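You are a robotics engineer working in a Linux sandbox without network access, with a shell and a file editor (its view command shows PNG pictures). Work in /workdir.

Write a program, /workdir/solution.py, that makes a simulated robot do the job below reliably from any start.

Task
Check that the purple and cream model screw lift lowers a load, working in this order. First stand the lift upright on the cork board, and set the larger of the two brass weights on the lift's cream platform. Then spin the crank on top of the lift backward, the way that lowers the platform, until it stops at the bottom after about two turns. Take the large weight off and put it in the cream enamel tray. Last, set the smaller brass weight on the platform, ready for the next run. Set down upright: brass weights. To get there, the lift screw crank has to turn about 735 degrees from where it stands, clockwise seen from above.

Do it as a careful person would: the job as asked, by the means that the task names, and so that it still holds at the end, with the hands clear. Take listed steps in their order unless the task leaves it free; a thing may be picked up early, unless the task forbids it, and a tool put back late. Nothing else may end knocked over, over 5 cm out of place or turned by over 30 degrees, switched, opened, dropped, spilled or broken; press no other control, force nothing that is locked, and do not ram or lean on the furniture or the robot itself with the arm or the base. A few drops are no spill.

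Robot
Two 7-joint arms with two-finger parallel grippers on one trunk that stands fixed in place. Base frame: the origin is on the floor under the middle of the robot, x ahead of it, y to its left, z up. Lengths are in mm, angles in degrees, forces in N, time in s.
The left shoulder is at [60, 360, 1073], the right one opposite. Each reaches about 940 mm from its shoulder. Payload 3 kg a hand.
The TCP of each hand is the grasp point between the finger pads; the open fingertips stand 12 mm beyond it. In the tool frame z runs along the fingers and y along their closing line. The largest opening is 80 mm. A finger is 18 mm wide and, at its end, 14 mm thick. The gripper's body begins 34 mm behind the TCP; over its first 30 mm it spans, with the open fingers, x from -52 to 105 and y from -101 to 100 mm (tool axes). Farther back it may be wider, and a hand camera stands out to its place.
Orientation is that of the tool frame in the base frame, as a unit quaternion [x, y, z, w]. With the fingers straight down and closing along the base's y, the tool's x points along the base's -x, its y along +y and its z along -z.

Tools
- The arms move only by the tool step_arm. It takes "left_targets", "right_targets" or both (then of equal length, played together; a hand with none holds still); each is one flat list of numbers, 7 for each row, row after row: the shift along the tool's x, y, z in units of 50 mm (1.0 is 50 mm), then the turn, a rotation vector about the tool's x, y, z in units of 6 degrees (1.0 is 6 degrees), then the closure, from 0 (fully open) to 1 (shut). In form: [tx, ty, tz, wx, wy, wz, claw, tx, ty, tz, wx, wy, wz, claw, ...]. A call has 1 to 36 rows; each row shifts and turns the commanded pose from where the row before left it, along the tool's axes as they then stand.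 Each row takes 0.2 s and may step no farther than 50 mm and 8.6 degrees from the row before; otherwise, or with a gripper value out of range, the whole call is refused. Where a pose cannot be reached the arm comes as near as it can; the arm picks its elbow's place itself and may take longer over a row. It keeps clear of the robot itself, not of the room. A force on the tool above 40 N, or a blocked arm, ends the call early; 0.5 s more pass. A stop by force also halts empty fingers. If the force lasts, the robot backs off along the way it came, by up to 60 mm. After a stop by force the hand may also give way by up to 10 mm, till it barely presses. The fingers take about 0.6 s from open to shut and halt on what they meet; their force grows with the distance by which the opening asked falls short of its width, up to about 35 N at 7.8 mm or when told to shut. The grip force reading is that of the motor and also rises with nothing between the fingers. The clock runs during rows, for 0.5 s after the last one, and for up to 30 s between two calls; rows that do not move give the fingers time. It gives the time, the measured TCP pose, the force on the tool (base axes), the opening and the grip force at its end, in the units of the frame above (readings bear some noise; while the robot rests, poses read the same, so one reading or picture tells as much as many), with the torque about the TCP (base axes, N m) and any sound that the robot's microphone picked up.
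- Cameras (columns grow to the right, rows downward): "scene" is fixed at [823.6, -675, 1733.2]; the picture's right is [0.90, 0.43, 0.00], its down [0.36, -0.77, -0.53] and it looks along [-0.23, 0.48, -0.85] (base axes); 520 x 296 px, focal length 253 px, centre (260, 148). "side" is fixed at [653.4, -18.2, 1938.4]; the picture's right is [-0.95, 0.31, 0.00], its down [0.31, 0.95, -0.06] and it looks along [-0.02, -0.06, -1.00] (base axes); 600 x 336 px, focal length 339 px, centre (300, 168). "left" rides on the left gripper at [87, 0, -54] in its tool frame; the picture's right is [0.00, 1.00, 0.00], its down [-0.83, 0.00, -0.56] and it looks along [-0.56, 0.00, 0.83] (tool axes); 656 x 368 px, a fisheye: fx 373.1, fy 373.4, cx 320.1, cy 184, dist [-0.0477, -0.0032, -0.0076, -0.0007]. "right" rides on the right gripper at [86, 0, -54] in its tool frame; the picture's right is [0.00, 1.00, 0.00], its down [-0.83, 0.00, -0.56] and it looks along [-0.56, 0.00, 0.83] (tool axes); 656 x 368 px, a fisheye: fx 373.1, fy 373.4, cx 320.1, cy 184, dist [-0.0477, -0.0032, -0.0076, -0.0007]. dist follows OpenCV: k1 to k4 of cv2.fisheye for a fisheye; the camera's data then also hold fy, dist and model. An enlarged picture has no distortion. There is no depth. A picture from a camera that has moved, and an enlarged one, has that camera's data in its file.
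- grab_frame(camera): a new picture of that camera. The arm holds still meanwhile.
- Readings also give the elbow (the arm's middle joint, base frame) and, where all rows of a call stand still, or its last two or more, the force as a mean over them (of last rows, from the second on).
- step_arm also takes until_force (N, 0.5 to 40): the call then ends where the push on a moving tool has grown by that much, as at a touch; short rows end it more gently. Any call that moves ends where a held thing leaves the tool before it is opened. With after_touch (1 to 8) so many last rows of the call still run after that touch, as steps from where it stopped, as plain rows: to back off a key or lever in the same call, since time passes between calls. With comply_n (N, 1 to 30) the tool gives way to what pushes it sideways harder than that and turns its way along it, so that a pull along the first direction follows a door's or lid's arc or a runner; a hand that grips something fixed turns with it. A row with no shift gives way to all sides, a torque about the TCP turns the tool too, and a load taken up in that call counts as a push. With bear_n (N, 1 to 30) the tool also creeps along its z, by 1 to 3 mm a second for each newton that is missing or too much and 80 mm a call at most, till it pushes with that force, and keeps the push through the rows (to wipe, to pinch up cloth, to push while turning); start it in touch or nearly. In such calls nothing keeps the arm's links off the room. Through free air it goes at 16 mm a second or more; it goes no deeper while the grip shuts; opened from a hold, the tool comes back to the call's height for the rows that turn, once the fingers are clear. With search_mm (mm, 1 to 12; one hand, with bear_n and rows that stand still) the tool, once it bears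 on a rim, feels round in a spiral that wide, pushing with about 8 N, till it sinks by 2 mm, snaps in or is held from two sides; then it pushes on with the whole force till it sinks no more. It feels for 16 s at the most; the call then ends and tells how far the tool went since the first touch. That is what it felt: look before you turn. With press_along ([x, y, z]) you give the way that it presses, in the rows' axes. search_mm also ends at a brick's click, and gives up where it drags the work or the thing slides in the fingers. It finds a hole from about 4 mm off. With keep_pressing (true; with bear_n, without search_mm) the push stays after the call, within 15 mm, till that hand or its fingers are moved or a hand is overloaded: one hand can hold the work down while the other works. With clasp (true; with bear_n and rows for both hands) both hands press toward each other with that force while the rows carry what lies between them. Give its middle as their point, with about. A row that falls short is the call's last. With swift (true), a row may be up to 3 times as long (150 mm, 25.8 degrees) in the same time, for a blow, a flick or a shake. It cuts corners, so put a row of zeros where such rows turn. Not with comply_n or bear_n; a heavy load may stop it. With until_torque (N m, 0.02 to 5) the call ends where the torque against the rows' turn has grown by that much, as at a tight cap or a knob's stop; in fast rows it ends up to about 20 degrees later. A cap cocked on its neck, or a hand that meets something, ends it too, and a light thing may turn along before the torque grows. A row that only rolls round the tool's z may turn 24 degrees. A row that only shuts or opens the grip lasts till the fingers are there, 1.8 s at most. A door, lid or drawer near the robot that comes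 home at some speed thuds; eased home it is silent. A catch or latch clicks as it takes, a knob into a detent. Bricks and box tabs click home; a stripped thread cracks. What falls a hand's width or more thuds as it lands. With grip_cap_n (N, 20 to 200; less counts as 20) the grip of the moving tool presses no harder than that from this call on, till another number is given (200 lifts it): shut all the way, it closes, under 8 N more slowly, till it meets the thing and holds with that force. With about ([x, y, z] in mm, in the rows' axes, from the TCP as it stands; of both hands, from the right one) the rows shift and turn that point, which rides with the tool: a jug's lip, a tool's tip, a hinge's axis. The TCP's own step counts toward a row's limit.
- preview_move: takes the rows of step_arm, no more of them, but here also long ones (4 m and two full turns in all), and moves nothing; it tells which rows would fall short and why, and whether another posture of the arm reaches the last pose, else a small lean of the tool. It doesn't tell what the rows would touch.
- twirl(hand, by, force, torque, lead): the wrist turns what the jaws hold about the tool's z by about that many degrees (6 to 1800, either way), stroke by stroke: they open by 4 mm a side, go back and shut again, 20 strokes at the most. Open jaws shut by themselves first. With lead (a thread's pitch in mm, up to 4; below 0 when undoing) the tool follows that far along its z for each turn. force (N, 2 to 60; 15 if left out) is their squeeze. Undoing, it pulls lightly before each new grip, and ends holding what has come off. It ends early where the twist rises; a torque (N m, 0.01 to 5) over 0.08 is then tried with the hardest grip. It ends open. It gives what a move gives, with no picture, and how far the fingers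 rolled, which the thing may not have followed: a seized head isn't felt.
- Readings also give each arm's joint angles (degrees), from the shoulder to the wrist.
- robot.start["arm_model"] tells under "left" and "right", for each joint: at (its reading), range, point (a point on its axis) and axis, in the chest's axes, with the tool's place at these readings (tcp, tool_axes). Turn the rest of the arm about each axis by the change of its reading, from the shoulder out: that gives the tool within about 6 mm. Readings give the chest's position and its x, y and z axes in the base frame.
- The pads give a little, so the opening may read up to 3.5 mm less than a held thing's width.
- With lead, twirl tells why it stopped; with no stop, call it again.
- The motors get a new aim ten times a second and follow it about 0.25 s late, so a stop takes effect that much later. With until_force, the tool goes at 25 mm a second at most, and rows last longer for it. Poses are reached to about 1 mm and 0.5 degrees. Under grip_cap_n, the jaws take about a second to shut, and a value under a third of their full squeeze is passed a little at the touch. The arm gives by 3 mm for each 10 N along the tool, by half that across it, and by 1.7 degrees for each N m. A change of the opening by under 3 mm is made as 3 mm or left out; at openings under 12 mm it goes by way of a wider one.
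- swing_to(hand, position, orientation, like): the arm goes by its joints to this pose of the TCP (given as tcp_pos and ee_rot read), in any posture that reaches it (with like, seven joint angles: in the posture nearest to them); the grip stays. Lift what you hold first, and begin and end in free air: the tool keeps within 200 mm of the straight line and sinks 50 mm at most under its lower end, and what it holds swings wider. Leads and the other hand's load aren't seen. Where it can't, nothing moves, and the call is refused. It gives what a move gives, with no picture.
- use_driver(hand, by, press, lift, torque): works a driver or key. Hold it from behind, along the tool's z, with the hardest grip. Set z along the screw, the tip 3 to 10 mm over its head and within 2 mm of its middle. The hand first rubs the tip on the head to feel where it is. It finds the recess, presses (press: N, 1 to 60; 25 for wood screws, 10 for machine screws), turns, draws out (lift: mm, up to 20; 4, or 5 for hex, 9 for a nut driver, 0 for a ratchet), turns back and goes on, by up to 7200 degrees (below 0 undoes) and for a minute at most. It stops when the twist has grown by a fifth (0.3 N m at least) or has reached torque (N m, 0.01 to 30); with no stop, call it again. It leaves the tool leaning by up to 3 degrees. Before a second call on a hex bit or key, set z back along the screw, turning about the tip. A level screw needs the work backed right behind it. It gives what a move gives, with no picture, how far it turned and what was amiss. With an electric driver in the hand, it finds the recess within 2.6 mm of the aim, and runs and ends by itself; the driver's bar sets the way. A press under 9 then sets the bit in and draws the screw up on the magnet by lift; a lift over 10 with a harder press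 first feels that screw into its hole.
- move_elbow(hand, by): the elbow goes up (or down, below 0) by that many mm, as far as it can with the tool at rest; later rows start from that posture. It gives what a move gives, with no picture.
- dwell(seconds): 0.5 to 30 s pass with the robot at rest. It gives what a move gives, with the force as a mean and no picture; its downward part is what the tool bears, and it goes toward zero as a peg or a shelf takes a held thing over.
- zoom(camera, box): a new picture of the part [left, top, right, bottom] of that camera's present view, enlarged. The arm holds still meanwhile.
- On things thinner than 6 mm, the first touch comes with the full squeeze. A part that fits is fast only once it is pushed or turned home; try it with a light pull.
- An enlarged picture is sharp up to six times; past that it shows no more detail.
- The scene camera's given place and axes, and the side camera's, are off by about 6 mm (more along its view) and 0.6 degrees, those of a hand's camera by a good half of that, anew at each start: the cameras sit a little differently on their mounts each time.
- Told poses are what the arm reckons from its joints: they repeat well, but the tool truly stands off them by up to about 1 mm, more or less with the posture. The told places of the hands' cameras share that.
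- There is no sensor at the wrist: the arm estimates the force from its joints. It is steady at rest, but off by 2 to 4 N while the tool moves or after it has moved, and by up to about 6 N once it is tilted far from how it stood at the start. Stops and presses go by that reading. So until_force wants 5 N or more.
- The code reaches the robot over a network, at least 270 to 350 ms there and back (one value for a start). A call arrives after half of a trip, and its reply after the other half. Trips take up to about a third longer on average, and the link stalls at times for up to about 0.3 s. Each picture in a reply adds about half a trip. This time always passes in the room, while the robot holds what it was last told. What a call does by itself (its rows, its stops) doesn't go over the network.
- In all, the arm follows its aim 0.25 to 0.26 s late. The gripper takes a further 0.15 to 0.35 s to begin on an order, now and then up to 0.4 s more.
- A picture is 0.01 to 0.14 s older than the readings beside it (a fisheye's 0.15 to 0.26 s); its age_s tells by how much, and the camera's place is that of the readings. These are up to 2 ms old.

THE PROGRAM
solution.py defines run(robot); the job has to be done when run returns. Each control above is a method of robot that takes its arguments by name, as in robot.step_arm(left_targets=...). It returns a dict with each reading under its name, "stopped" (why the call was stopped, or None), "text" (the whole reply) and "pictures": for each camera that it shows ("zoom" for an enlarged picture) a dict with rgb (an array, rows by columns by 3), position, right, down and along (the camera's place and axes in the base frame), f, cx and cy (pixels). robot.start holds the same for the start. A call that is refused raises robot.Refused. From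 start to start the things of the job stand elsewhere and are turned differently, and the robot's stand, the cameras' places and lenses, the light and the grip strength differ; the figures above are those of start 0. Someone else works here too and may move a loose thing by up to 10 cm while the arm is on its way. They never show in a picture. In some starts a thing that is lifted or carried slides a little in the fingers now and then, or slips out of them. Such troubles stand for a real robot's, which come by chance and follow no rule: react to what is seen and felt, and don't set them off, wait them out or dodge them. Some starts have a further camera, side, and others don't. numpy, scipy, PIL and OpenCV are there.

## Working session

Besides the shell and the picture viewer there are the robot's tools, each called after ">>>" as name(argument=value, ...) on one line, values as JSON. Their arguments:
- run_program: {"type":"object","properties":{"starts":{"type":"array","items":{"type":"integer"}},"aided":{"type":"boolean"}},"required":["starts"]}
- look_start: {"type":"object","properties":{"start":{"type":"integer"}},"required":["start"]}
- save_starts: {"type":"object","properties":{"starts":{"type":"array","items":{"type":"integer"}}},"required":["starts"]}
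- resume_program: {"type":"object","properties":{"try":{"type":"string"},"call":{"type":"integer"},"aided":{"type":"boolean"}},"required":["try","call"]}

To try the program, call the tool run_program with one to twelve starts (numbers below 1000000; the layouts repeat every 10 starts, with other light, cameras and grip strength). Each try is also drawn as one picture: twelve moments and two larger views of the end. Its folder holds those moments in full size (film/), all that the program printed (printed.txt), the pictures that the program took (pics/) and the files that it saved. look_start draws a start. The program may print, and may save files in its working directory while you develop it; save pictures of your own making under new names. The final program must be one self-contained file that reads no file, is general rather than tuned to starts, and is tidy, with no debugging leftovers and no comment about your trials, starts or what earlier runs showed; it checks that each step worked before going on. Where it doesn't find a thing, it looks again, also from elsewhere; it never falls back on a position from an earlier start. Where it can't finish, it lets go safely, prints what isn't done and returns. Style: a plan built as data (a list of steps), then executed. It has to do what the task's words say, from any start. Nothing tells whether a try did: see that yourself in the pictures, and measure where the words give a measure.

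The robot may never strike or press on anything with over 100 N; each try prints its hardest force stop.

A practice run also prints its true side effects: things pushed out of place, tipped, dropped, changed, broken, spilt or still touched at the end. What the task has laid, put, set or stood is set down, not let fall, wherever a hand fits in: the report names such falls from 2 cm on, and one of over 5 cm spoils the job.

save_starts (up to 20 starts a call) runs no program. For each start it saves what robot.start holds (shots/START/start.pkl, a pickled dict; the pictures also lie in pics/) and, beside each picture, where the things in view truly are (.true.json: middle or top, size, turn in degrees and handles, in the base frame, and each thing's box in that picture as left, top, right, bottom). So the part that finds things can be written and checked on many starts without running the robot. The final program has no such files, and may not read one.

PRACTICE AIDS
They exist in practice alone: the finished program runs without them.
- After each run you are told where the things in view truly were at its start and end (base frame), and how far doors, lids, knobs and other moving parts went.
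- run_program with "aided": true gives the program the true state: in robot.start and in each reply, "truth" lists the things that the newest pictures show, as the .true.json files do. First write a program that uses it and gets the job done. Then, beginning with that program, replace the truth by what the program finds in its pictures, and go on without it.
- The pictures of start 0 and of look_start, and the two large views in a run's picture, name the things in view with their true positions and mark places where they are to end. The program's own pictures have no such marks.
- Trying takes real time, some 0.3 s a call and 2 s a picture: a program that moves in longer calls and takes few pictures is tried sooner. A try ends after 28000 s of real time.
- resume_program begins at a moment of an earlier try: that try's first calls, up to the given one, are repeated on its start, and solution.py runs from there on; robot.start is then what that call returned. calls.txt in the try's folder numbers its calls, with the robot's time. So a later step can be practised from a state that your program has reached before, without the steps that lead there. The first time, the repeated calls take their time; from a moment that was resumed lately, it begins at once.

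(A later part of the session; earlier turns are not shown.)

```bash
cd /workdir; cat dev/p2_sight.py
```

```text
# ---------------------------------------------------------------- pictures

def blur(image, sigma):
    return cv2.GaussianBlur(image, (0, 0), sigma)


def disc(radius):
    return cv2.getStructuringElement(cv2.MORPH_ELLIPSE, (2 * radius + 1,) * 2)


def sample(image, pixels):
    """The image's values at pixels [..., (column, row)]; zero outside."""
    flat = pixels.reshape(-1, pixels.shape[-2], 2).astype(np.float32)
    values = cv2.remap(image, flat, None, cv2.INTER_LINEAR, borderValue=0)
    return values.reshape(pixels.shape[:-1] + image.shape[2:])


def ramp(value, low, high):
    """-0.5 at low or beyond, 0.5 at high or beyond."""
    return np.clip((value - low) / (high - low), 0, 1) - 0.5


def wood_colour(rgb):
    """The logarithm of the bench's colour in a wide picture: the reference for all other colours."""
    logs = np.log(np.asarray(rgb, np.float32).reshape(-1, 3) + 8)
    warmth = logs[:, 0] - logs[:, 2]
    wooden = (warmth > 0.5) & (warmth < 1.5) & (logs[:, 0] > np.percentile(logs[:, 0], 50))
    return np.median(logs[wooden] if wooden.sum() > 1000 else logs, axis=0)


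class View:
    """A hand camera's picture. The mount is the camera's error in tool axes: shift, then turn."""

    def __init__(self, picture, tool_axes, mount, wood):
        self.picture, self.tool_axes, self.mount, self.wood = picture, tool_axes, mount, wood
        self.image = np.asarray(picture["rgb"], np.float32)
        self.seen = np.ones(self.image.shape[:2], np.float32)
        told = np.array([picture["right"], picture["down"], picture["along"]], float).T
        self.told_axes = Rotation.from_matrix(told).as_matrix()
        self.focal = vec(picture["f"], picture.get("fy", picture["f"]))
        self.centre = vec(picture["cx"], picture["cy"])

    def camera(self, mount=None):
        mount = self.mount if mount is None else mount
        turn = Rotation.from_rotvec(self.tool_axes @ mount[3:], degrees=True).as_matrix()
        return self.picture["position"] + self.tool_axes @ mount[:3], turn @ self.told_axes

    def project(self, points, mount=None):
        position, axes = self.camera(mount)
        local = (points - position) @ axes
        aside = np.linalg.norm(local[..., :2], axis=-1, keepdims=True) + 1e-9
        angle = np.minimum(np.arctan2(aside, local[..., 2:]), 1.4)
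        if self.picture.get("model") == "fisheye":
            radius = angle * np.polyval([*self.picture["dist"][::-1], 1], angle ** 2)
        else:
            radius = np.tan(angle)
        return self.centre + self.focal * radius * local[..., :2] / aside

    def on_level(self, pixel, z):
        """The point at height z that a pixel of an undistorted view shows."""
        position, axes = self.camera()
        ray = axes @ np.append((pixel - self.centre) / self.focal, 1)
        return position + ray * (z - position[2]) / ray[2]

    def paint(self, image, points, value):
        """Fills the outline of a convex body."""
        hull = cv2.convexHull(np.round(self.project(points) * 8).astype(np.int32))
        cv2.fillConvexPoly(image, hull, value, shift=3)

    def hide(self, bodies):
        for points in bodies:
            self.paint(self.seen, points, 0)

    def facing(self, point, radius, scale):
        """An undistorted view centred on the point: radius mm to each side, at scale mm a pixel."""
        position, axes = self.camera()
        distance = np.linalg.norm(point - position)
        turn = Rotation.align_vectors([(point - position) @ axes / distance], [UP])[0].as_matrix()
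        half, focal = int(radius / scale), distance / scale
        columns, rows = np.meshgrid(*[np.arange(-half, half + 1) / focal] * 2)
        pixels = self.project(position + np.stack([columns, rows, np.ones_like(rows)], axis=-1) @ (axes @ turn).T)
        source = blur(self.image, max(0.3, 0.45 * self.focal[0] / focal))
        right, down, along = (self.told_axes @ turn).T
        picture = dict(rgb=sample(source, pixels), f=focal, cx=half, cy=half,
                       position=self.picture["position"], right=right, down=down, along=along)
        close = View(picture, self.tool_axes, self.mount, self.wood)
        close.seen = sample(self.seen, pixels)
        return close

    # Colour maps: 0.5 where the material shows, -0.5 where it doesn't, 0 where nothing is seen.

    def tones(self, sigma=0.8):
        """Brightness, warmth and greenness of each pixel, over those of the bench's wood."""
        red, green, blue = cv2.split(np.log(blur(self.image, sigma) + 8) - self.wood)
        return green, red - blue, 2 * green - red - blue

    def purple(self):
        _, warmth, greenness = self.tones()
        return np.minimum(ramp(greenness, -0.17, -0.29), ramp(warmth, 0.25, 0.05)) * self.seen

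    def brass(self):
        brightness, _, greenness = self.tones()
        glare = self.image[..., 1] > 235
        brass = np.minimum(ramp(greenness, 0.05, 0.2), ramp(brightness, -1.9, -1.5))
        return np.where(glare, np.maximum(brass, 0), brass) * self.seen

    def cream(self):
        brightness, warmth, greenness = self.tones()
        pale = np.minimum(ramp(warmth, -0.25, -0.5), ramp(greenness, -0.29, -0.17))
        return np.minimum(pale, ramp(brightness, -1.3, -0.9)) * self.seen

    def black(self):
        brightness, warmth, _ = self.tones()
        return np.minimum(ramp(brightness, -0.9, -1.4), ramp(warmth, -0.1, -0.3)) * self.seen

    def dark(self):
        brightness, _, greenness = self.tones()
        return np.minimum(ramp(brightness, -1.2, -1.7), ramp(greenness, -0.35, -0.2)) * self.seen

    def cork(self):
        """Cork is darker than the wood, and speckled in all directions where wood has a grain."""
        brightness, warmth, greenness = self.tones(0.7)
        brown = (warmth > -0.3) & (np.abs(greenness) < 0.3) & (brightness > -1.3) & (self.seen > 0.9)
        if not brown.any():
            return np.zeros_like(self.seen)
        dx, dy = (np.clip(slope, -0.06, 0.06) for slope in np.gradient(brightness))
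        xx, yy, xy = (blur(product, 4) for product in (dx * dx, dy * dy, dx * dy))
        speckle = cv2.erode(np.log(np.maximum((xx + yy) / 2 - np.hypot((xx - yy) / 2, xy), 1e-9)), disc(4))
        cork = (0.65 * ramp(speckle - np.percentile(speckle[brown], 30), 0.3, 1.5)
                + 0.35 * ramp(brightness - np.percentile(brightness[brown], 65), 0.05, -0.45))
        return (np.where(brown, cork, -0.1) * self.seen).astype(np.float32)


# ---------------------------------------------------------------- the things
# Each is given in its own frame. The lift's x runs along its bridge, its y from platform to mast.

BENCH_HEIGHT = 760.0
HOLE_PITCH = 12.7
BASE_SIZE, BASE_TOP = (140.0, 114.0), 13.0
MAST_SIZE, MAST_Y, MAST_TOP = (78.0, 25.4), 37.0, 141.0
PLATFORM_SIZE, PLATFORM_Y, PLATFORM_LOWEST = (63.5, 63.5), -11.3, 21.7
SCREW_LEAD, SCREW_TURNS = 8.0, 6
CRANK_TOP, CRANK_RADIUS, CRANK_WIDTH = 150.5, 34.0, 12.7   # at the bottom stop it points along x
KNOB_TOP, KNOB_WIDTH = 177.0, 12.0
BOARD_SIZE, BOARD_TOP = (240.0, 200.0), 8.0
TRAY_SIZE, TRAY_INSIDE, TRAY_FLOOR, TRAY_RIM = (150.0, 100.0), (136.0, 86.0), 3.0, 25.0
LIFT_GRIP, KNOB_GRIP, WEIGHT_GRIP = 127.0, 172.0, 18.0     # the heights at which they are held

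BASE_HOLES = grid(np.arange(-5, 6) * HOLE_PITCH, np.arange(-4, 5) * HOLE_PITCH, [BASE_TOP])
PLATFORM_HOLES = grid(np.arange(-2, 3) * HOLE_PITCH, np.arange(-2, 3) * HOLE_PITCH + PLATFORM_Y, [0])
CRANK_ARM = prism(rectangle(CRANK_RADIUS, CRANK_WIDTH), CRANK_TOP - 2, CRANK_TOP) + [CRANK_RADIUS / 2, 0, 0]
CRANK_KNOB = cylinder(KNOB_WIDTH, CRANK_TOP, KNOB_TOP) + [CRANK_RADIUS, 0, 0]


@dataclass(frozen=True, eq=False)
class Thing:
    name: str
    colour: Callable
    shape: list             # convex parts, back to front: 1 shows the colour, -1 doesn't, 0 may
    period: int             # the turn after which it looks the same; 0 for a round thing
    scale: float            # mm a pixel to look at it in
    rim: float              # how much of its surroundings counts
    least_score: float
    grip_width: float = 0
    grip_play: float = 0    # how much wider the fingers open to take it
    toppled: tuple = ()     # how it may look when it has fallen over, with its foot toward x

    @property
    def bounds(self):
        return Box.around(np.vstack([part for part, _ in self.shape]))

    def width_in(self, grip):
        """How wide it is between the fingers; only a toppled weight may be taken from sides that differ."""
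        if grip.yaw % 180 == 0:
            return self.grip_width
        return 2 * max(np.abs(part @ grip.axes[:, 1]).max() for part, _ in self.shape)


def brass_weight(name, width, shoulder, height):
    parts = [cylinder(width, 0, shoulder), cylinder(6, shoulder, height), cylinder(12, height - 7, height)]
    look = dict(name=name, colour=View.brass, scale=0.35, rim=3, least_score=0.42, grip_width=width)

    def toppled(dip):
        """On its side, with its knob dipping by an angle in radians."""
        turned = [Rotation.from_euler("y", -np.pi / 2 - dip).apply(part - WEIGHT_GRIP * UP) for part in parts]
        lowest = np.vstack(turned)[:, 2].min()
        return Thing(shape=[(part - lowest * UP, 1) for part in turned], period=360, grip_play=12, **look)

    postures = toppled(0), toppled(np.arctan2(width / 2 - 6, height - shoulder))
    return Thing(shape=[(part, 1) for part in parts], period=0, grip_play=20, toppled=postures, **look)


LIFT = Thing("lift", View.purple, [
    (prism(rectangle(*BASE_SIZE), 0, BASE_TOP), 1),
    (prism(rectangle(*PLATFORM_SIZE, y=PLATFORM_Y), PLATFORM_LOWEST, 40), 0),
    (rectangle(40, 40, 30, PLATFORM_Y), -1),
    (prism(rectangle(*MAST_SIZE, y=MAST_Y), BASE_TOP, MAST_TOP), 0),
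    (rectangle(*MAST_SIZE, MAST_TOP, MAST_Y), 1),
], period=360, scale=1.2, rim=10, least_score=0.55, grip_width=MAST_SIZE[1], grip_play=38)
BOARD = Thing("cork board", View.cork, [
    (prism(rectangle(*BOARD_SIZE), 0, BOARD_TOP), 1),
    (rectangle(BOARD_SIZE[0] - 70, BOARD_SIZE[1] - 70, BOARD_TOP), 0),
], period=180, scale=1.5, rim=24, least_score=0.4)
TRAY = Thing("tray", View.cream, [(np.vstack([rectangle(*TRAY_INSIDE), rectangle(*TRAY_SIZE, TRAY_RIM)]), 1)],
             period=180, scale=1.2, rim=10, least_score=0.55)
LARGE = brass_weight("large weight", 32.0, 28.0, 41.0)
SMALL = brass_weight("small weight", 25.0, 23.0, 36.0)
WEIGHTS = (LARGE, SMALL)
THINGS = (LIFT, BOARD, TRAY, LARGE, SMALL)


def platform_height(crank):
    """The platform's height over the lift's foot, with the crank so far from its bottom stop."""
    return PLATFORM_LOWEST + SCREW_LEAD * crank / 360


# ---------------------------------------------------------------- finding things in a view

class Sighting(NamedTuple):
    score: float
    place: Place


def best_of(sightings):
    return max(sightings, key=lambda sighting: sighting.score, default=Sighting(0, None))


def stencil(view, shape, place, rim):
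    """Weights that give the mean over the shape less the mean over a rim of so many pixels round it."""
    mask, eye = np.zeros(view.seen.shape, np.uint8), view.picture["position"][2] - place.at[2]
    for part, value in shape:
        view.paint(mask, place.world(part), 2 + (value if part[:, 2].min() < eye else 0))
    inside = mask == 3
    outside = (cv2.dilate(inside.astype(np.uint8), disc(rim)) > 0) & (mask == 0) | (mask == 1)
    return (inside / max(inside.sum(), 1) - outside / max(outside.sum(), 1)).astype(np.float32)


def contrast(view, colours, shape, place, rim):
    """How well a colour map shows the shape at that place, from -1 to 1, judged by the part in view."""
    weights = stencil(view, shape, place, rim)
    inside, outside = ((colours * part).sum() / max((view.seen * part).sum(), 0.12)
                       for part in (np.maximum(weights, 0), np.maximum(-weights, 0)))
    return float(inside - outside)


def close_view(view, thing, near, play):
    """An undistorted view of a thing within play mm of near, and the height that it is centred on."""
    low, high = thing.bounds
    middle = min((low[2] + high[2]) / 2, 40) * UP
    radius = 1.15 * np.linalg.norm(np.maximum(middle - low, high - middle)) + thing.rim
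    return view.facing(near + middle, radius + play, thing.scale), middle


def match(view, thing, near, yaws, play):
    """The thing's best fit within play mm of near, at the same height, and at one of the yaws."""
    close, middle = close_view(view, thing, near, play)
    colours, rim, edge = thing.colour(close), round(thing.rim / thing.scale), int(play / thing.scale)
    fits = []
    for yaw in yaws:
        weights = stencil(close, thing.shape, Place(near, yaw), rim)[edge:-edge, edge:-edge]
        _, score, _, corner = cv2.minMaxLoc(cv2.matchTemplate(colours, weights, cv2.TM_CCORR))
        found = close.on_level(close.centre + corner - edge, near[2] + middle[2])
        fits.append(Sighting(score, Place(found - middle, wrap(yaw))))
    place = best_of(fits).place
    return Sighting(contrast(close, colours, thing.shape, place, rim), place)


def sight(view, thing, near, play):
    """A rough match over all of a thing's turns, then finer ones."""
    found = match(view, thing, near, np.arange(0, thing.period or 1, 10), play)
    for span, step in ((10, 2.5), (2, 0.5)):
        if gap(found.place.at, near) > 4 * play:
            return Sighting(0, Place(near))
        yaws = found.place.yaw + np.arange(-span, span + step, step) if thing.period else [0]
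        found = match(view, thing, found.place.at, yaws, 12 * thing.scale)
    return found


def sight_shifted(view, thing, place, shifts, reluctance):
    """The thing's best fit among shifts of a place; each mm of a shift takes so much off its score."""
    close, _ = close_view(view, thing, place.at, np.abs(shifts).max())
    colours, rim = thing.colour(close), round(thing.rim / thing.scale)
    return best_of(Sighting(contrast(close, colours, thing.shape, place.moved(shift), rim)
                            - reluctance * np.linalg.norm(shift), place.moved(shift)) for shift in shifts)


def bench_points(view, z, cell):
    """The points on the level z that the view shows well, in rows of the same x."""
    position = view.camera()[0]
    xs, ys = np.arange(-100, 620, cell), np.arange(-480, 480, cell)
    return np.stack(np.broadcast_arrays(position[0] + xs[:, None], position[1] + ys, z), axis=-1)


def bench_map(view, colour, z, cell):
    """Points on the level z, and how much of a colour each shows, from 0 to 1."""
    points = bench_points(view, z, cell)
    return points, sample(colour(view) + view.seen / 2, view.project(points))


def search(view, thing, z):
    """Sightings at the spots where a wide view shows the most of a thing's colour, best first."""
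    cell = 4
    low, high = thing.bounds
    size = int(min((high - low)[:2]) / cell)
    points, shown = bench_map(view, thing.colour, z + min(high[2] / 2, 15), cell)
    shown = cv2.blur(shown, (size, size)) - cv2.blur(shown, (2 * size, 2 * size)) / 2
    sightings = []
    for _ in range(4):
        _, amount, _, (column, row) = cv2.minMaxLoc(shown)
        if amount > 0.1:
            sightings.append(sight(view, thing, vec(*points[row, column, :2], z), 10 + size * cell / 2))
            cv2.circle(shown, (column, row), size + 2, 0, -1)
    return sorted(sightings, key=lambda sighting: -sighting.score)


def dark_clutter(view):
    """Points on the bench, as x and y, where a wide view shows dark gear."""
    points, shown = bench_map(view, View.black, BENCH_HEIGHT + 10, 5)
    return points[cv2.morphologyEx((shown > 0.5).astype(np.uint8), cv2.MORPH_OPEN, disc(2)) > 0, :2]


def bench_edge(view):
    """The x of the bench's near edge: where a wide view steps from the floor to the lighter, warmer wood."""
    points, band = bench_points(view, BENCH_HEIGHT, 5)[:80], 5
    brightness, warmth, _ = view.tones()
    tone, seen = (cv2.blur(sample(image, view.project(points)), (1, band))
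                  for image in (brightness + warmth, view.seen))
    steps = np.clip(tone[band:] - tone[:-band], -0.5, 0.5) * (seen[band:] * seen[:-band] > 0.99)
    return points[steps.sum(axis=1).argmax() + band // 2, 0, 0]


def hole_strength(image, scale):
    """High at the middle of each dark dot the size of a hole."""
    return blur(image, 2.6 / scale) - blur(image, 1.2 / scale)


def base_holes(view, place):
    """The holes of the lift's base that the view shows: an undistorted view, the holes, their pixels."""
    scale = 0.5
    close = view.facing(place.at + BASE_TOP * UP, 105, scale)
    _, green, blue = cv2.split(close.image)
    purple = blur(close.purple(), 3 / scale) > 0
    strength = hole_strength(blue - 0.7 * green, scale) / (blur(blue, 4 / scale) + 8)
    peaks = (strength == cv2.dilate(strength, np.ones((13, 13)))) & (strength > 0.035) & purple
    rows, columns = (index + 1 for index in np.nonzero(peaks[1:-1, 1:-1]))
    if len(rows) == 0:
        return close, BASE_HOLES[:0], np.zeros((0, 2))
    dots = np.stack([columns, rows], axis=1).astype(float)
    for axis, (down, right) in enumerate(((0, 1), (1, 0))):
        before, at, after = (strength[rows + k * down, columns + k * right] for k in (-1, 0, 1))
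        dots[:, axis] += (before - after) / np.minimum(2 * (before - 2 * at + after), -1e-9)
    expected = close.project(place.world(BASE_HOLES))
    for tolerance in (5.0, 2.5, 1.2):
        distances = np.linalg.norm(expected[:, None] - dots[None], axis=2)
        paired = distances.min(axis=1) < tolerance / scale
        pixels = dots[distances.argmin(axis=1)][paired]
        if paired.sum() >= 8:
            warp, _ = cv2.findHomography(BASE_HOLES[paired, :2], pixels, cv2.LMEDS)
            if warp is not None:
                expected = cv2.perspectiveTransform(BASE_HOLES[None, :, :2], warp)[0]
    return close, BASE_HOLES[paired], pixels


def fit_lift(sets, guess):
    """The lift's place from sets of base holes, the camera's mount, and the misfit in pixels.

    Sets from several sides give the mount anew, from the guessed height; with one set it stays as it is.
    A lift that stands askew on an edge gets the place of an upright one that is held at the same point."""
    start = np.concatenate([guess.at, [guess.yaw], [0, 0], sets[0][0].mount])
    height, level, mount = (0.3, 0.004, [4, 4, 4, 0.4, 0.4, 0.4]) if len(sets) > 1 else (20, 0.06, [0.001] * 6)
    spread = vec(100, 100, height, 100, level, level, *mount)

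    def misfits(x):
        place, slope, errors = Place(x[:3], x[3]), x[4:6], []
        for view, holes, pixels in sets:
            errors.append(view.project(place.world(holes) + np.outer(holes[:, :2] @ slope, UP), x[6:]) - pixels)
        return np.concatenate([np.ravel(np.vstack(errors)), 3 * (x - start) / spread])

    fit = least_squares(misfits, start, x_scale=spread, loss="soft_l1", f_scale=3)
    base, lean = Place(fit.x[:3], wrap(fit.x[3])), vec(*fit.x[4:6], 0) * (BASE_TOP - LIFT_GRIP)
    return Place(base.world(lean), base.yaw), fit.x[6:], np.sqrt(np.mean(fit.fun[:-len(start)] ** 2))


def crank_angle(view, lift):
    """The crank's angle from the lift's x, by its cream arm and black knob."""
    pivot = lift.world([0, MAST_Y, 0])
    close = view.facing(pivot + (CRANK_TOP + 10) * UP, 65, 0.5)
    cream, dark = close.cream(), close.dark()

    def score(angle):
        place = Place(pivot, lift.yaw + angle)
        return (contrast(close, cream, [(CRANK_ARM, 1), (CRANK_KNOB, 0)], place, 5)
                + 1.2 * contrast(close, dark, [(CRANK_KNOB, 1)], place, 5))

    rough = max(range(0, 360, 3), key=score)
    return float(max(rough + np.arange(-3, 3.5, 0.5), key=score))


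def crank_travel(view, lift):
    """How far the crank is from its bottom stop: its angle, with whole turns by the platform's height."""
    scale = 0.5
    close = view.facing(lift.world([0, PLATFORM_Y, 35]), 75, scale)
    strength, cream = np.minimum(hole_strength(close.tones()[0], scale), 0.25), close.cream()

    def score(travel):
        height = platform_height(travel)
        holes = max(sample(strength, close.project(lift.world(PLATFORM_HOLES + (height + play) * UP))).mean()
                    for play in (-0.5, 0, 0.5, 1, 1.5))
        return 8 * holes + contrast(close, cream, [(rectangle(*PLATFORM_SIZE, height, PLATFORM_Y), 1)], lift, 8)

    return float(max(wrap(crank_angle(view, lift), 165) + 360 * np.arange(SCREW_TURNS), key=score))
```

```bash
cd /workdir; cat dev/p3_arm.py; cat dev/p4_scene.py
```

```text
# ---------------------------------------------------------------- hands

FULL_OPENING = 80.0
EASY_STRETCH, LONG_STRETCH, MOST_STRETCH = 640.0, 685.0, 712.0     # from shoulder to wrist
WRIST_BACK, WRIST_ASIDE = 207.0, 88.0   # the wrist's place behind the TCP and beside the tool's axis
APPROACH = 110.0                        # hands come and go along their fingers by this much
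IMPOSSIBLE = 100.0                      # a cost that rules a choice out

# Points on the hand in tool axes: its body, the box on it, the camera with its bracket, the last joint.
HAND_POINTS = np.vstack([
    grid([-20, 0, 20], np.linspace(-100, 100, 15), [-34]),
    grid([-30, 30], np.linspace(-100, 100, 11), [-64, -95]),
    grid([-52, -40], [-22, 0, 22], [-41, -60, -78]),
    [[x, y, z] for x, z in ((40, -38), (60, -41), (78, -44), (96, -46), (110, -66)) for y in (-24, 0, 24)],
    cylinder(90, -150, -100)[::2], cylinder(110, -250, -200)[::2],
])
# Points round the wrist, with z along its hinge; the forearm bulges on one side.
WRIST_POINTS = np.vstack([cylinder(110, -55, -5), cylinder(110, 45, 90), cylinder(60, 115, 135)])[::3]


def finger_points(opening):
    """Points on each of the two fingers, in tool axes."""
    finger = np.array([[x, opening / 2 + part * thickness, z] for x in (-9, 0, 9) for part in (0, 0.5, 1)
                       for z, thickness in ((12, 14), (0, 17), (-15, 21), (-34, 27))])
    return finger, finger * [1, -1, 1]


class Hand:
    """One arm with its gripper and camera: its latest readings, its reach, its moves and its views."""

    def __init__(self, robot, side):
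        self.robot, self.side = robot, side
        self.reading = robot.start
        model = robot.start["arm_model"][side]
        self.shoulder = np.add(robot.start["chest position"], model["point"][0])
        roll = np.sign(model["axis"][6][2]) * np.array(model["range"][6])
        self.roll_middle, self.roll_reach = roll.mean(), np.ptp(roll) / 2
        self.asked_opening = self.free_opening = FULL_OPENING
        self.posture = self.read("joint angles")
        self.mount, self.calibrated = np.zeros(6), False
        self.snags = []     # the poses in which it has been stopped
        picture = robot.start["pictures"][side]
        self.wood = wood_colour(picture["rgb"])
        in_tool = {name: np.array(picture[name]) @ self.axes for name in ("right", "down", "along")}
        in_tool["position"] = (picture["position"] - self.pose.at) @ self.axes
        self.lens = View({**picture, **in_tool}, np.eye(3), self.mount, self.wood)

    def read(self, name):
        return self.reading[f"{self.side}_{name}"]

    @property
    def axes(self):
        return Rotation.from_quat(self.read("ee_rot")).as_matrix()

    @property
    def pose(self):
        axes = self.axes
        yaw = bearing(axes[:, 1]) - 90
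        tilt = np.degrees(np.arctan2(axes[:, 2] @ heading(yaw), -axes[2, 2]))
        return self.unwound(Pose(vec(*self.read("tcp_pos")), yaw, float(tilt)))

    def on_own_side(self, pose):
        """A pose given for the left hand, mirrored for the right one."""
        sign = np.sign(self.shoulder[1])
        return Pose(pose.at * [1, sign, 1], pose.yaw * sign, pose.tilt)

    # Reach

    def azimuth(self, point):
        return bearing(point - self.shoulder)

    def roll(self, pose):
        """About how far the last joint stands from the middle of its range."""
        return wrap(pose.yaw - self.azimuth(pose.backed(WRIST_BACK).at) - self.roll_middle)

    def unwound(self, pose):
        """The same pose, with its yaw counted the way that the last joint can turn to it."""
        return pose._replace(yaw=wrap(pose.yaw, self.azimuth(pose.backed(WRIST_BACK).at) + self.roll_middle))

    def wrist(self, pose):
        """The wrist's place, on the shoulder's side of the tool's axis, and its axes as rows."""
        along = pose.axes[:, 2]
        hinge = np.cross(along, self.shoulder - pose.at)
        hinge /= np.linalg.norm(hinge)
        inward = np.cross(hinge, along)
        return pose.at - WRIST_BACK * along + WRIST_ASIDE * inward, np.array([inward, along, hinge])

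    def stretch(self, pose):
        return float(np.linalg.norm(self.wrist(pose)[0] - self.shoulder))

    def within_reach(self, pose):
        """The pose, drawn in toward the shoulder if it is too far."""
        return pose.moved(-1.1 * max(0, self.stretch(pose) - MOST_STRETCH) * heading(self.azimuth(pose.at)))

    def points(self, pose, opening):
        """Points on the fingers, the hand and the wrist in a pose."""
        wrist, axes = self.wrist(pose)
        return np.vstack([pose.world(np.vstack([HAND_POINTS, *finger_points(opening)])), wrist + WRIST_POINTS @ axes])

    def strain(self, pose):
        """A cost for nearing the end of the arm's reach or of the wrist's roll."""
        stretch, room = self.stretch(pose), self.roll_reach - abs(self.roll(pose))
        if stretch > MOST_STRETCH or room < 20:
            return IMPOSSIBLE
        return 0.1 * max(0, stretch - EASY_STRETCH) + 0.3 * max(0, stretch - LONG_STRETCH) + 0.1 * max(0, 60 - room)

    def wariness(self, pose):
        """A cost for coming again to where the hand has been stopped."""
        return 40 * sum(np.linalg.norm(pose.at - snag.at) < 60
                        and np.hypot(wrap(pose.yaw - snag.yaw), pose.tilt - snag.tilt) < 15 for snag in self.snags)

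    # Moves

    def path(self, waypoints, step, turn):
        return between([self.pose, *map(self.unwound, waypoints)], step, turn)

    def rows(self, poses):
        at, axes, rows = self.pose.at, self.axes, []
        for pose in poses:
            shift = (pose.at - at) @ axes / 50
            turn = Rotation.from_matrix(axes.T @ pose.axes).as_rotvec(degrees=True) / 6
            rows += [*shift, *turn, 1 - self.asked_opening / FULL_OPENING]
            at, axes = pose.at, pose.axes
        return {f"{self.side}_targets": [float(value) for value in rows]}

    def reaches(self, *waypoints):
        return "fall short" not in self.robot.preview_move(**self.rows(self.path(waypoints, 1000, 120)))["text"]

    def is_at(self, pose, tolerance):
        turn = np.degrees(Rotation.from_matrix(self.axes.T @ pose.axes).magnitude())
        return np.linalg.norm(self.pose.at - pose.at) < tolerance and turn < tolerance

    def move(self, *waypoints, step=40, turn=7.5, **options):
        """Goes through the waypoints, and tells why it was stopped, if it was."""
        poses = self.path(waypoints, step, turn)
        while poses:
            part, poses = poses[:36], poses[36:]
            self.reading = self.robot.step_arm(**self.rows(part), **options)
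            if self.reading["stopped"]:
                return self.reading["stopped"]
            if not self.is_at(part[-1], 8):
                return "out of reach"
            if poses:
                poses = self.path(poses[:1], step, turn) + poses[1:]
        return None

    def go(self, *waypoints, **options):
        stopped = self.move(*waypoints, **options)
        if not stopped and not self.is_at(waypoints[-1], 2):
            stopped = self.move(waypoints[-1], **options)
        if stopped:
            self.snags.append(self.pose)
            raise Setback(f"the {self.side} hand did not arrive ({stopped})")

    def way_over(self, pose, height):
        """Waypoints to a pose that cross the bench at no less than a height."""
        return [*(self.within_reach(end.at_height(max(end.at[2], height))) for end in (self.pose, pose)), pose]

    def withdrawn(self, pose):
        """Where the hand starts from on its way in to a pose, and ends on its way out."""
        return self.within_reach(pose.backed(APPROACH))

    def swing(self, pose):
        """Goes to a pose by the joints, in a posture like the one that the arm began in."""
        self.reading = self.robot.swing_to(hand=self.side, position=pose.at.tolist(), like=list(self.posture),
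                                           orientation=Rotation.from_matrix(pose.axes).as_quat().tolist())

    def set_opening(self, opening):
        """Opens or shuts the fingers in place, and gives the opening that they came to."""
        self.asked_opening = min(opening, FULL_OPENING)
        rows = [0, 0, 0, 0, 0, 0, 1 - self.asked_opening / FULL_OPENING] * 3
        self.reading = self.robot.step_arm(**{f"{self.side}_targets": rows})
        return self.read("opening")

    def release(self):
        """Opens the fingers as wide as they came in."""
        self.set_opening(self.free_opening)

    def grips(self, least, most):
        return least - 4 < self.read("opening") < most + 2

    def holds_something(self):
        return self.asked_opening == 0 and self.read("opening") > 3

    # Views

    def viewpoint(self, target, yaw, tilt, distance, height):
        """A pose, at no less than a height, that aims the camera at a target; tilted more if reach needs it."""
        position, axes = self.lens.camera()
        for tilt in np.arange(tilt, 40, 4):
            pose = Pose(target, yaw, tilt)
            offset, along = pose.axes @ position, pose.axes @ axes[:, 2]
            pose = pose.moved(-offset - along * max(distance, (target[2] - offset[2] - height) / along[2]))
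            if self.stretch(pose) < LONG_STRETCH:
                break
        return self.within_reach(pose)

    def look(self, target=None, radius=0):
        """The camera's whole picture, or the surroundings of a target enlarged."""
        if target is None:
            picture = self.robot.grab_frame(camera=self.side)["pictures"][self.side]
        else:
            point = (target - self.pose.at) @ self.axes
            half = max(self.lens.focal[0] * radius / np.linalg.norm(point - self.lens.camera()[0]), 50)
            last = vec(*self.lens.seen.shape[::-1]) - 1
            middle = np.clip(self.lens.project(point), 0, last)
            box = [int(edge) for side in (-half, half) for edge in np.clip(middle + side, 0, last)]
            picture = self.robot.zoom(camera=self.side, box=box)["pictures"]["zoom"]
        view = View(picture, self.axes, self.mount, self.wood)
        view.hide(self.pose.world(finger * [1.2, 1, 1.05]) for finger in finger_points(self.read("opening")))
        return view


# ---------------------------------------------------------------- what is known of the bench

CLUTTER_HEIGHT = 100.0
ROOM = 15.0     # the clearance that is wanted round hands and loads

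TRAY_SOLIDS = [block(TRAY_SIZE, 0, TRAY_FLOOR),
               *(block((6, TRAY_SIZE[1]), 0, TRAY_RIM, x=side * (TRAY_SIZE[0] / 2 - 3)) for side in (-1, 1)),
               *(block((TRAY_SIZE[0], 6), 0, TRAY_RIM, y=side * (TRAY_SIZE[1] / 2 - 3)) for side in (-1, 1))]
BASE_SOLID = block(BASE_SIZE, 0, BASE_TOP)
MAST_SOLID = block(MAST_SIZE, BASE_TOP, MAST_TOP, y=MAST_Y)


class Scene:
    """Where the things were last seen."""

    def __init__(self):
        self.places = {}
        self.first_places = []  # the bench between these is taken to be free of other gear
        self.postures = {}      # how each weight was seen: as itself, or toppled
        self.crank = 0.0        # how far the crank is from its bottom stop
        self.clutter = None     # the dark gear
        self.edge = 0.0         # the x of the bench's near edge

    def appearance(self, thing):
        return self.postures.get(thing, thing)

    def stands(self, thing):
        return self.appearance(thing) is thing

    def platform(self):
        """The platform's place and solid."""
        lift = self.places[LIFT]
        return Place(lift.world([0, PLATFORM_Y, platform_height(self.crank)]), lift.yaw), block(PLATFORM_SIZE, -8, 0)

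    def solids(self, thing):
        """A thing's blocks, each with its place."""
        place = self.places[thing]
        if thing is LIFT:
            crank = Place(place.world([0, MAST_Y, 0]), place.yaw + self.crank)
            return [(place, BASE_SOLID), self.platform(), (place, MAST_SOLID),
                    (crank, Box.around(CRANK_ARM)), (crank, Box.around(CRANK_KNOB))]
        return [(place, box) for box in (TRAY_SOLIDS if thing is TRAY else [self.appearance(thing).bounds])]

    def ground(self, thing, point):
        """The point on whatever would bear the thing there."""
        bearers = {BOARD: 1} if thing is LIFT else {BOARD: 1, TRAY: 1, LIFT: 2} if thing in WEIGHTS else {}
        tops = [place.at[2] + box.high[2] for other, count in bearers.items()
                for place, box in self.solids(other)[:count] if box.margin(place.local(point)) > 0]
        return vec(point[0], point[1], max(tops, default=BENCH_HEIGHT))

    def distances(self, points, without=None):
        """How near the points come to each block of the things."""
        return np.array([box.distance(place.local(points)).min()
                         for thing in THINGS if thing is not without for place, box in self.solids(thing)])

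    def crowding(self, points, without=None):
        """A cost for points that come near the things, or near the dark gear whose height isn't known."""
        distances = self.distances(points, without)
        cost = 0.5 * np.maximum(ROOM - distances, 0).sum() + IMPOSSIBLE * (distances.min() < 1.5)
        low = points[points[:, 2] < BENCH_HEIGHT + CLUTTER_HEIGHT, :2]
        if self.clutter is not None and len(low):
            cost += 0.4 * max(0, 2 * ROOM - self.clutter.query(low, distance_upper_bound=2 * ROOM)[0].min())
        return cost

    def brink(self, point):
        """A cost for having a thing near the bench's edge."""
        return 0.15 * np.clip(self.edge + 80 - point[0], 0, 120)

    def in_sight(self, point, eye):
        """Whether the lift leaves the line from a point to an eye free."""
        line = point + np.arange(50, 300, 10)[:, None] * (eye - point) / np.linalg.norm(eye - point)
        return all(box.distance(place.local(line)).min() > 25 for place, box in self.solids(LIFT))

    def board_margin(self, lift):
        """How far a lift at that place stays inside the board's edges."""
        return BOARD.bounds.margin(self.places[BOARD].local(lift.world(rectangle(*BASE_SIZE))))


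# ---------------------------------------------------------------- choosing grips and routes

LIFT_OFF, SET_OFF = 22.0, 14.0
STROKE = 60.0
AWKWARD = 45.0

# Grips in the thing's frame. The lift is taken by the top of an upright, a weight round its body.
LIFT_GRIPS = [Pose(vec(end * 34, MAST_Y, LIFT_GRIP), yaw, tilt)
              for end in (-1, 1) for yaw in (0, 180) for tilt in range(-42, 43, 7)]
WEIGHT_GRIPS = [Pose(WEIGHT_GRIP * UP, 0, tilt) for tilt in (0, 14, 22, 27)]
PLATFORM_GRIP = WEIGHT_GRIPS[-1]

# For a toppled weight: grips, and how far the hand then tilts it up. The bench leaves no room for a full
# quarter turn, so the weight settles on its foot by itself. The last grips only lay it down elsewhere.
RIGHTINGS = [([Pose(WEIGHT_GRIP * UP, yaw, tilt) for yaw, tilt in attitudes], raising) for attitudes, raising in (
    ([(0, 31), (180, -46)], 77),
    ([(0, 31), (0, 18), (180, -33), (180, -46)], 64),
    (itertools.product(range(0, 360, 15), (0, 14, 27)), 0),
)]


class Choice(NamedTuple):
    cost: float
    place: Place


class Transfer(NamedTuple):
    """A way to move a thing: from the pose that takes it to the pose that puts it down."""
    cost: float
    hand: Hand
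    grip: Pose
    take: Pose
    put: Pose


def foot_points(scene, thing):
    """Points in the lower part of a thing, in its own frame."""
    low, high = BASE_SOLID if thing is LIFT else scene.appearance(thing).bounds
    return Box(low + 3 * UP, high).points(14)


def approach_points(hand, pose, opening):
    """The room that a hand sweeps on its way down to a pose."""
    poses = [pose.backed(part * APPROACH) for part in (0, 0.2, 0.5, 1)]
    poses += [poses[-1].moved(rise * UP) for rise in (35, 70, 105)]
    return np.vstack([hand.points(pose, opening) for pose in poses])


def easiest(scene, hand, thing, grip, choices, as_goal):
    """The choice of place at which a hand takes or puts a thing with most ease."""
    opening = scene.appearance(thing).width_in(grip) + scene.appearance(thing).grip_play
    without = None if thing is LIFT and not as_goal else thing
    rough = [Choice(cost + hand.strain(grip.on(place)) + hand.wariness(grip.on(place)), place)
             for cost, place in choices]
    best = Choice(IMPOSSIBLE, None)
    for cost, place in sorted(rough, key=lambda choice: choice.cost)[:60]:
        if cost >= best.cost:
            break
        points = approach_points(hand, grip.on(place), opening)
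        if as_goal:
            points = np.vstack([points, place.world(foot_points(scene, thing))])
        cost += scene.crowding(points, without)
        if cost < best.cost:
            best = Choice(cost, place)
    return best


def transfers(scene, hand, thing, grips, sources, goals, raising=0):
    """For each grip that serves, the easiest way to move a thing from one of the sources to one of the goals."""
    found = []
    for grip in grips:
        last_grip = grip._replace(tilt=grip.tilt - raising * heading(grip.yaw)[0])
        source = easiest(scene, hand, thing, grip, sources, as_goal=False)
        goal = easiest(scene, hand, thing, last_grip, goals if source.place else [], as_goal=True)
        if goal.place:
            take, put = hand.unwound(grip.on(source.place)), hand.unwound(last_grip.on(goal.place))
            skew = 0.06 * abs(grip.tilt) + 6 * abs(heading(2 * grip.yaw)[1]) + 0.01 * abs(put.yaw - take.yaw)
            found.append(Transfer(source.cost + goal.cost + skew, hand, grip, take, put))
    return sorted(found, key=lambda transfer: transfer.cost)


def any_turn(hand, point, span=120, step=12):
    """Places at a point, turned every way within the span; best the way that the arm points."""
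    return [Choice(0.03 * abs(turn), Place(point, hand.azimuth(point) + turn)) for turn in range(-span, span + 1, step)]


def stopovers(scene, hand, thing, room, span):
    """Places on the free bench, roomy and near the thing, from which a hand can easily take it again."""
    here, costs = scene.places[thing].at, {}
    for a, b in itertools.combinations([here, *scene.first_places], 2):
        for part in np.linspace(0, 1, 9):
            spot = vec(*np.round((a + (b - a) * part)[:2] / 30) * 30, BENCH_HEIGHT)
            tightness = max(0, room - scene.distances(spot, thing).min())
            strain = hand.strain(Pose(spot, hand.azimuth(spot), 0))
            costs[tuple(spot)] = 0.02 * gap(spot, here) + 0.2 * tightness + 0.1 * strain + scene.brink(spot)
    return [Choice(costs[spot] + cost, place)
            for spot in sorted(costs, key=costs.get)[:6] for cost, place in any_turn(hand, vec(*spot), span)]


def knob_grip(hand, lift):
    """The cost and the tilt with which a hand can work the crank all the way round.

    The strokes drag the lift the less, the more upright the hand is."""
    pivot = lift.world([0, MAST_Y, KNOB_GRIP])
    azimuth = hand.azimuth(pivot)
    for tilt in range(0, 51, 5):
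        farthest = Pose(pivot + CRANK_RADIUS * heading(azimuth), azimuth + STROKE / 2, tilt)
        if hand.stretch(farthest) < EASY_STRETCH + 20 + tilt / 2:
            break
    return 0.1 * tilt + hand.strain(farthest), tilt


def work_cost(worker, lift):
    """How hard it is for a hand to load and crank a lift at that place."""
    platform = Place(lift.world([0, PLATFORM_Y, PLATFORM_LOWEST]), lift.yaw + 90)
    askew = wrap(platform.yaw - worker.azimuth(platform.at))
    return worker.strain(PLATFORM_GRIP.on(platform)) + knob_grip(worker, lift)[0] + 0.03 * abs(askew)


def ways_for_lift(scene, hand, worker):
    """Transfers onto the board, far from its edges and handy for the worker.

    Where those are awkward, ones that turn the lift for a better grip come before them."""
    lift, board, goals = scene.places[LIFT], scene.places[BOARD], []
    for x, y, turn in grid(range(-48, 49, 12), range(-36, 37, 12), range(-60, 61, 10)):
        place = Place(board.world([x, y, BOARD_TOP]), worker.azimuth(board.at) + turn - 90)
        margin = scene.board_margin(place)
        if margin > 5:
            goals.append(Choice(work_cost(worker, place) + 0.025 * max(0, 32 - margin) ** 2, place))
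    direct = transfers(scene, hand, LIFT, LIFT_GRIPS, [Choice(0, lift)], goals)
    well_turned = abs(wrap(lift.yaw - hand.azimuth(lift.at))) < 45
    yield [transfer for transfer in direct if well_turned or transfer.cost < AWKWARD]
    yield transfers(scene, hand, LIFT, LIFT_GRIPS, [Choice(0, lift)], stopovers(scene, hand, LIFT, room=120, span=36))
    yield direct


def ways_for_weight(scene, worker, helper, weight, goal):
    """Transfers to the goal; then ones that only stand the weight up, or bring it to a handier place."""
    place, fallen = scene.places[weight], not scene.stands(weight)
    if not fallen:
        goals = any_turn(worker, goal, step=4)
        yield transfers(scene, worker, weight, WEIGHT_GRIPS, any_turn(worker, place.at), goals)
    for grips, raising in RIGHTINGS if fallen else [(WEIGHT_GRIPS, 0)]:
        goals = stopovers(scene, worker, weight, room=100, span=72 if fallen and not raising else 120)
        for hand in (worker, helper):
            sources = [Choice(0, place)] if fallen else any_turn(hand, place.at)
            yield transfers(scene, hand, weight, grips, sources, goals, raising)


def route(scene, thing, transfer):
    """Waypoints that carry a thing low and clear of the others, from over its place to over its goal."""
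    _, hand, grip, take, put = transfer
    foot, width = foot_points(scene, thing), scene.appearance(thing).width_in(grip)

    def waypoints(height, leave, enter, aside, turned):
        z = BENCH_HEIGHT + grip.at[2] + height
        first, last = take.at_height(max(z, take.at[2] + LIFT_OFF)), put.at_height(max(z, put.at[2] + SET_OFF))
        out, before = first.moved(-leave * heading(take.yaw)), last.moved(-enter * heading(put.yaw))
        start, end = out.at_height(z), before.at_height(z)
        centre = (start.carries(grip).at + end.carries(grip).at) / 2 + aside * heading(bearing(end.at - start.at) + 90)
        turn = start.toward(end, turned)
        middle = grip._replace(tilt=turn.tilt).on(Place(centre, turn.yaw - grip.yaw))
        return [first, out, start, middle, end, before, last]

    def cost(height, leave, enter, aside, turned):
        poses = between([take.moved(LIFT_OFF / 2 * UP), *waypoints(height, leave, enter, aside, turned)], 25, 12)
        points = np.vstack([part for pose in poses
                            for part in (hand.points(pose, width), pose.carries(grip).world(foot))])
        detour = 0.01 * (leave + enter) + 0.02 * abs(aside) + abs(turned - 0.5)
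        effort = max(hand.strain(pose) + hand.wariness(pose) / 4 for pose in poses)
        risk = max(scene.brink(pose.carries(grip).at) for pose in poses) + (height / 20) ** 2
        return scene.crowding(points, thing) + effort + risk + detour

    legs = [0] if thing is LIFT else [0, 70]
    options = grid((28, 40, 60), legs, legs, (0, -40, 40, -80, 80, -120, 120), (0.5, 0.1, 0.9))
    least, option = min(((cost(*option), option) for option in options), key=lambda pair: pair[0])
    return waypoints(*option) if least < IMPOSSIBLE else None
```

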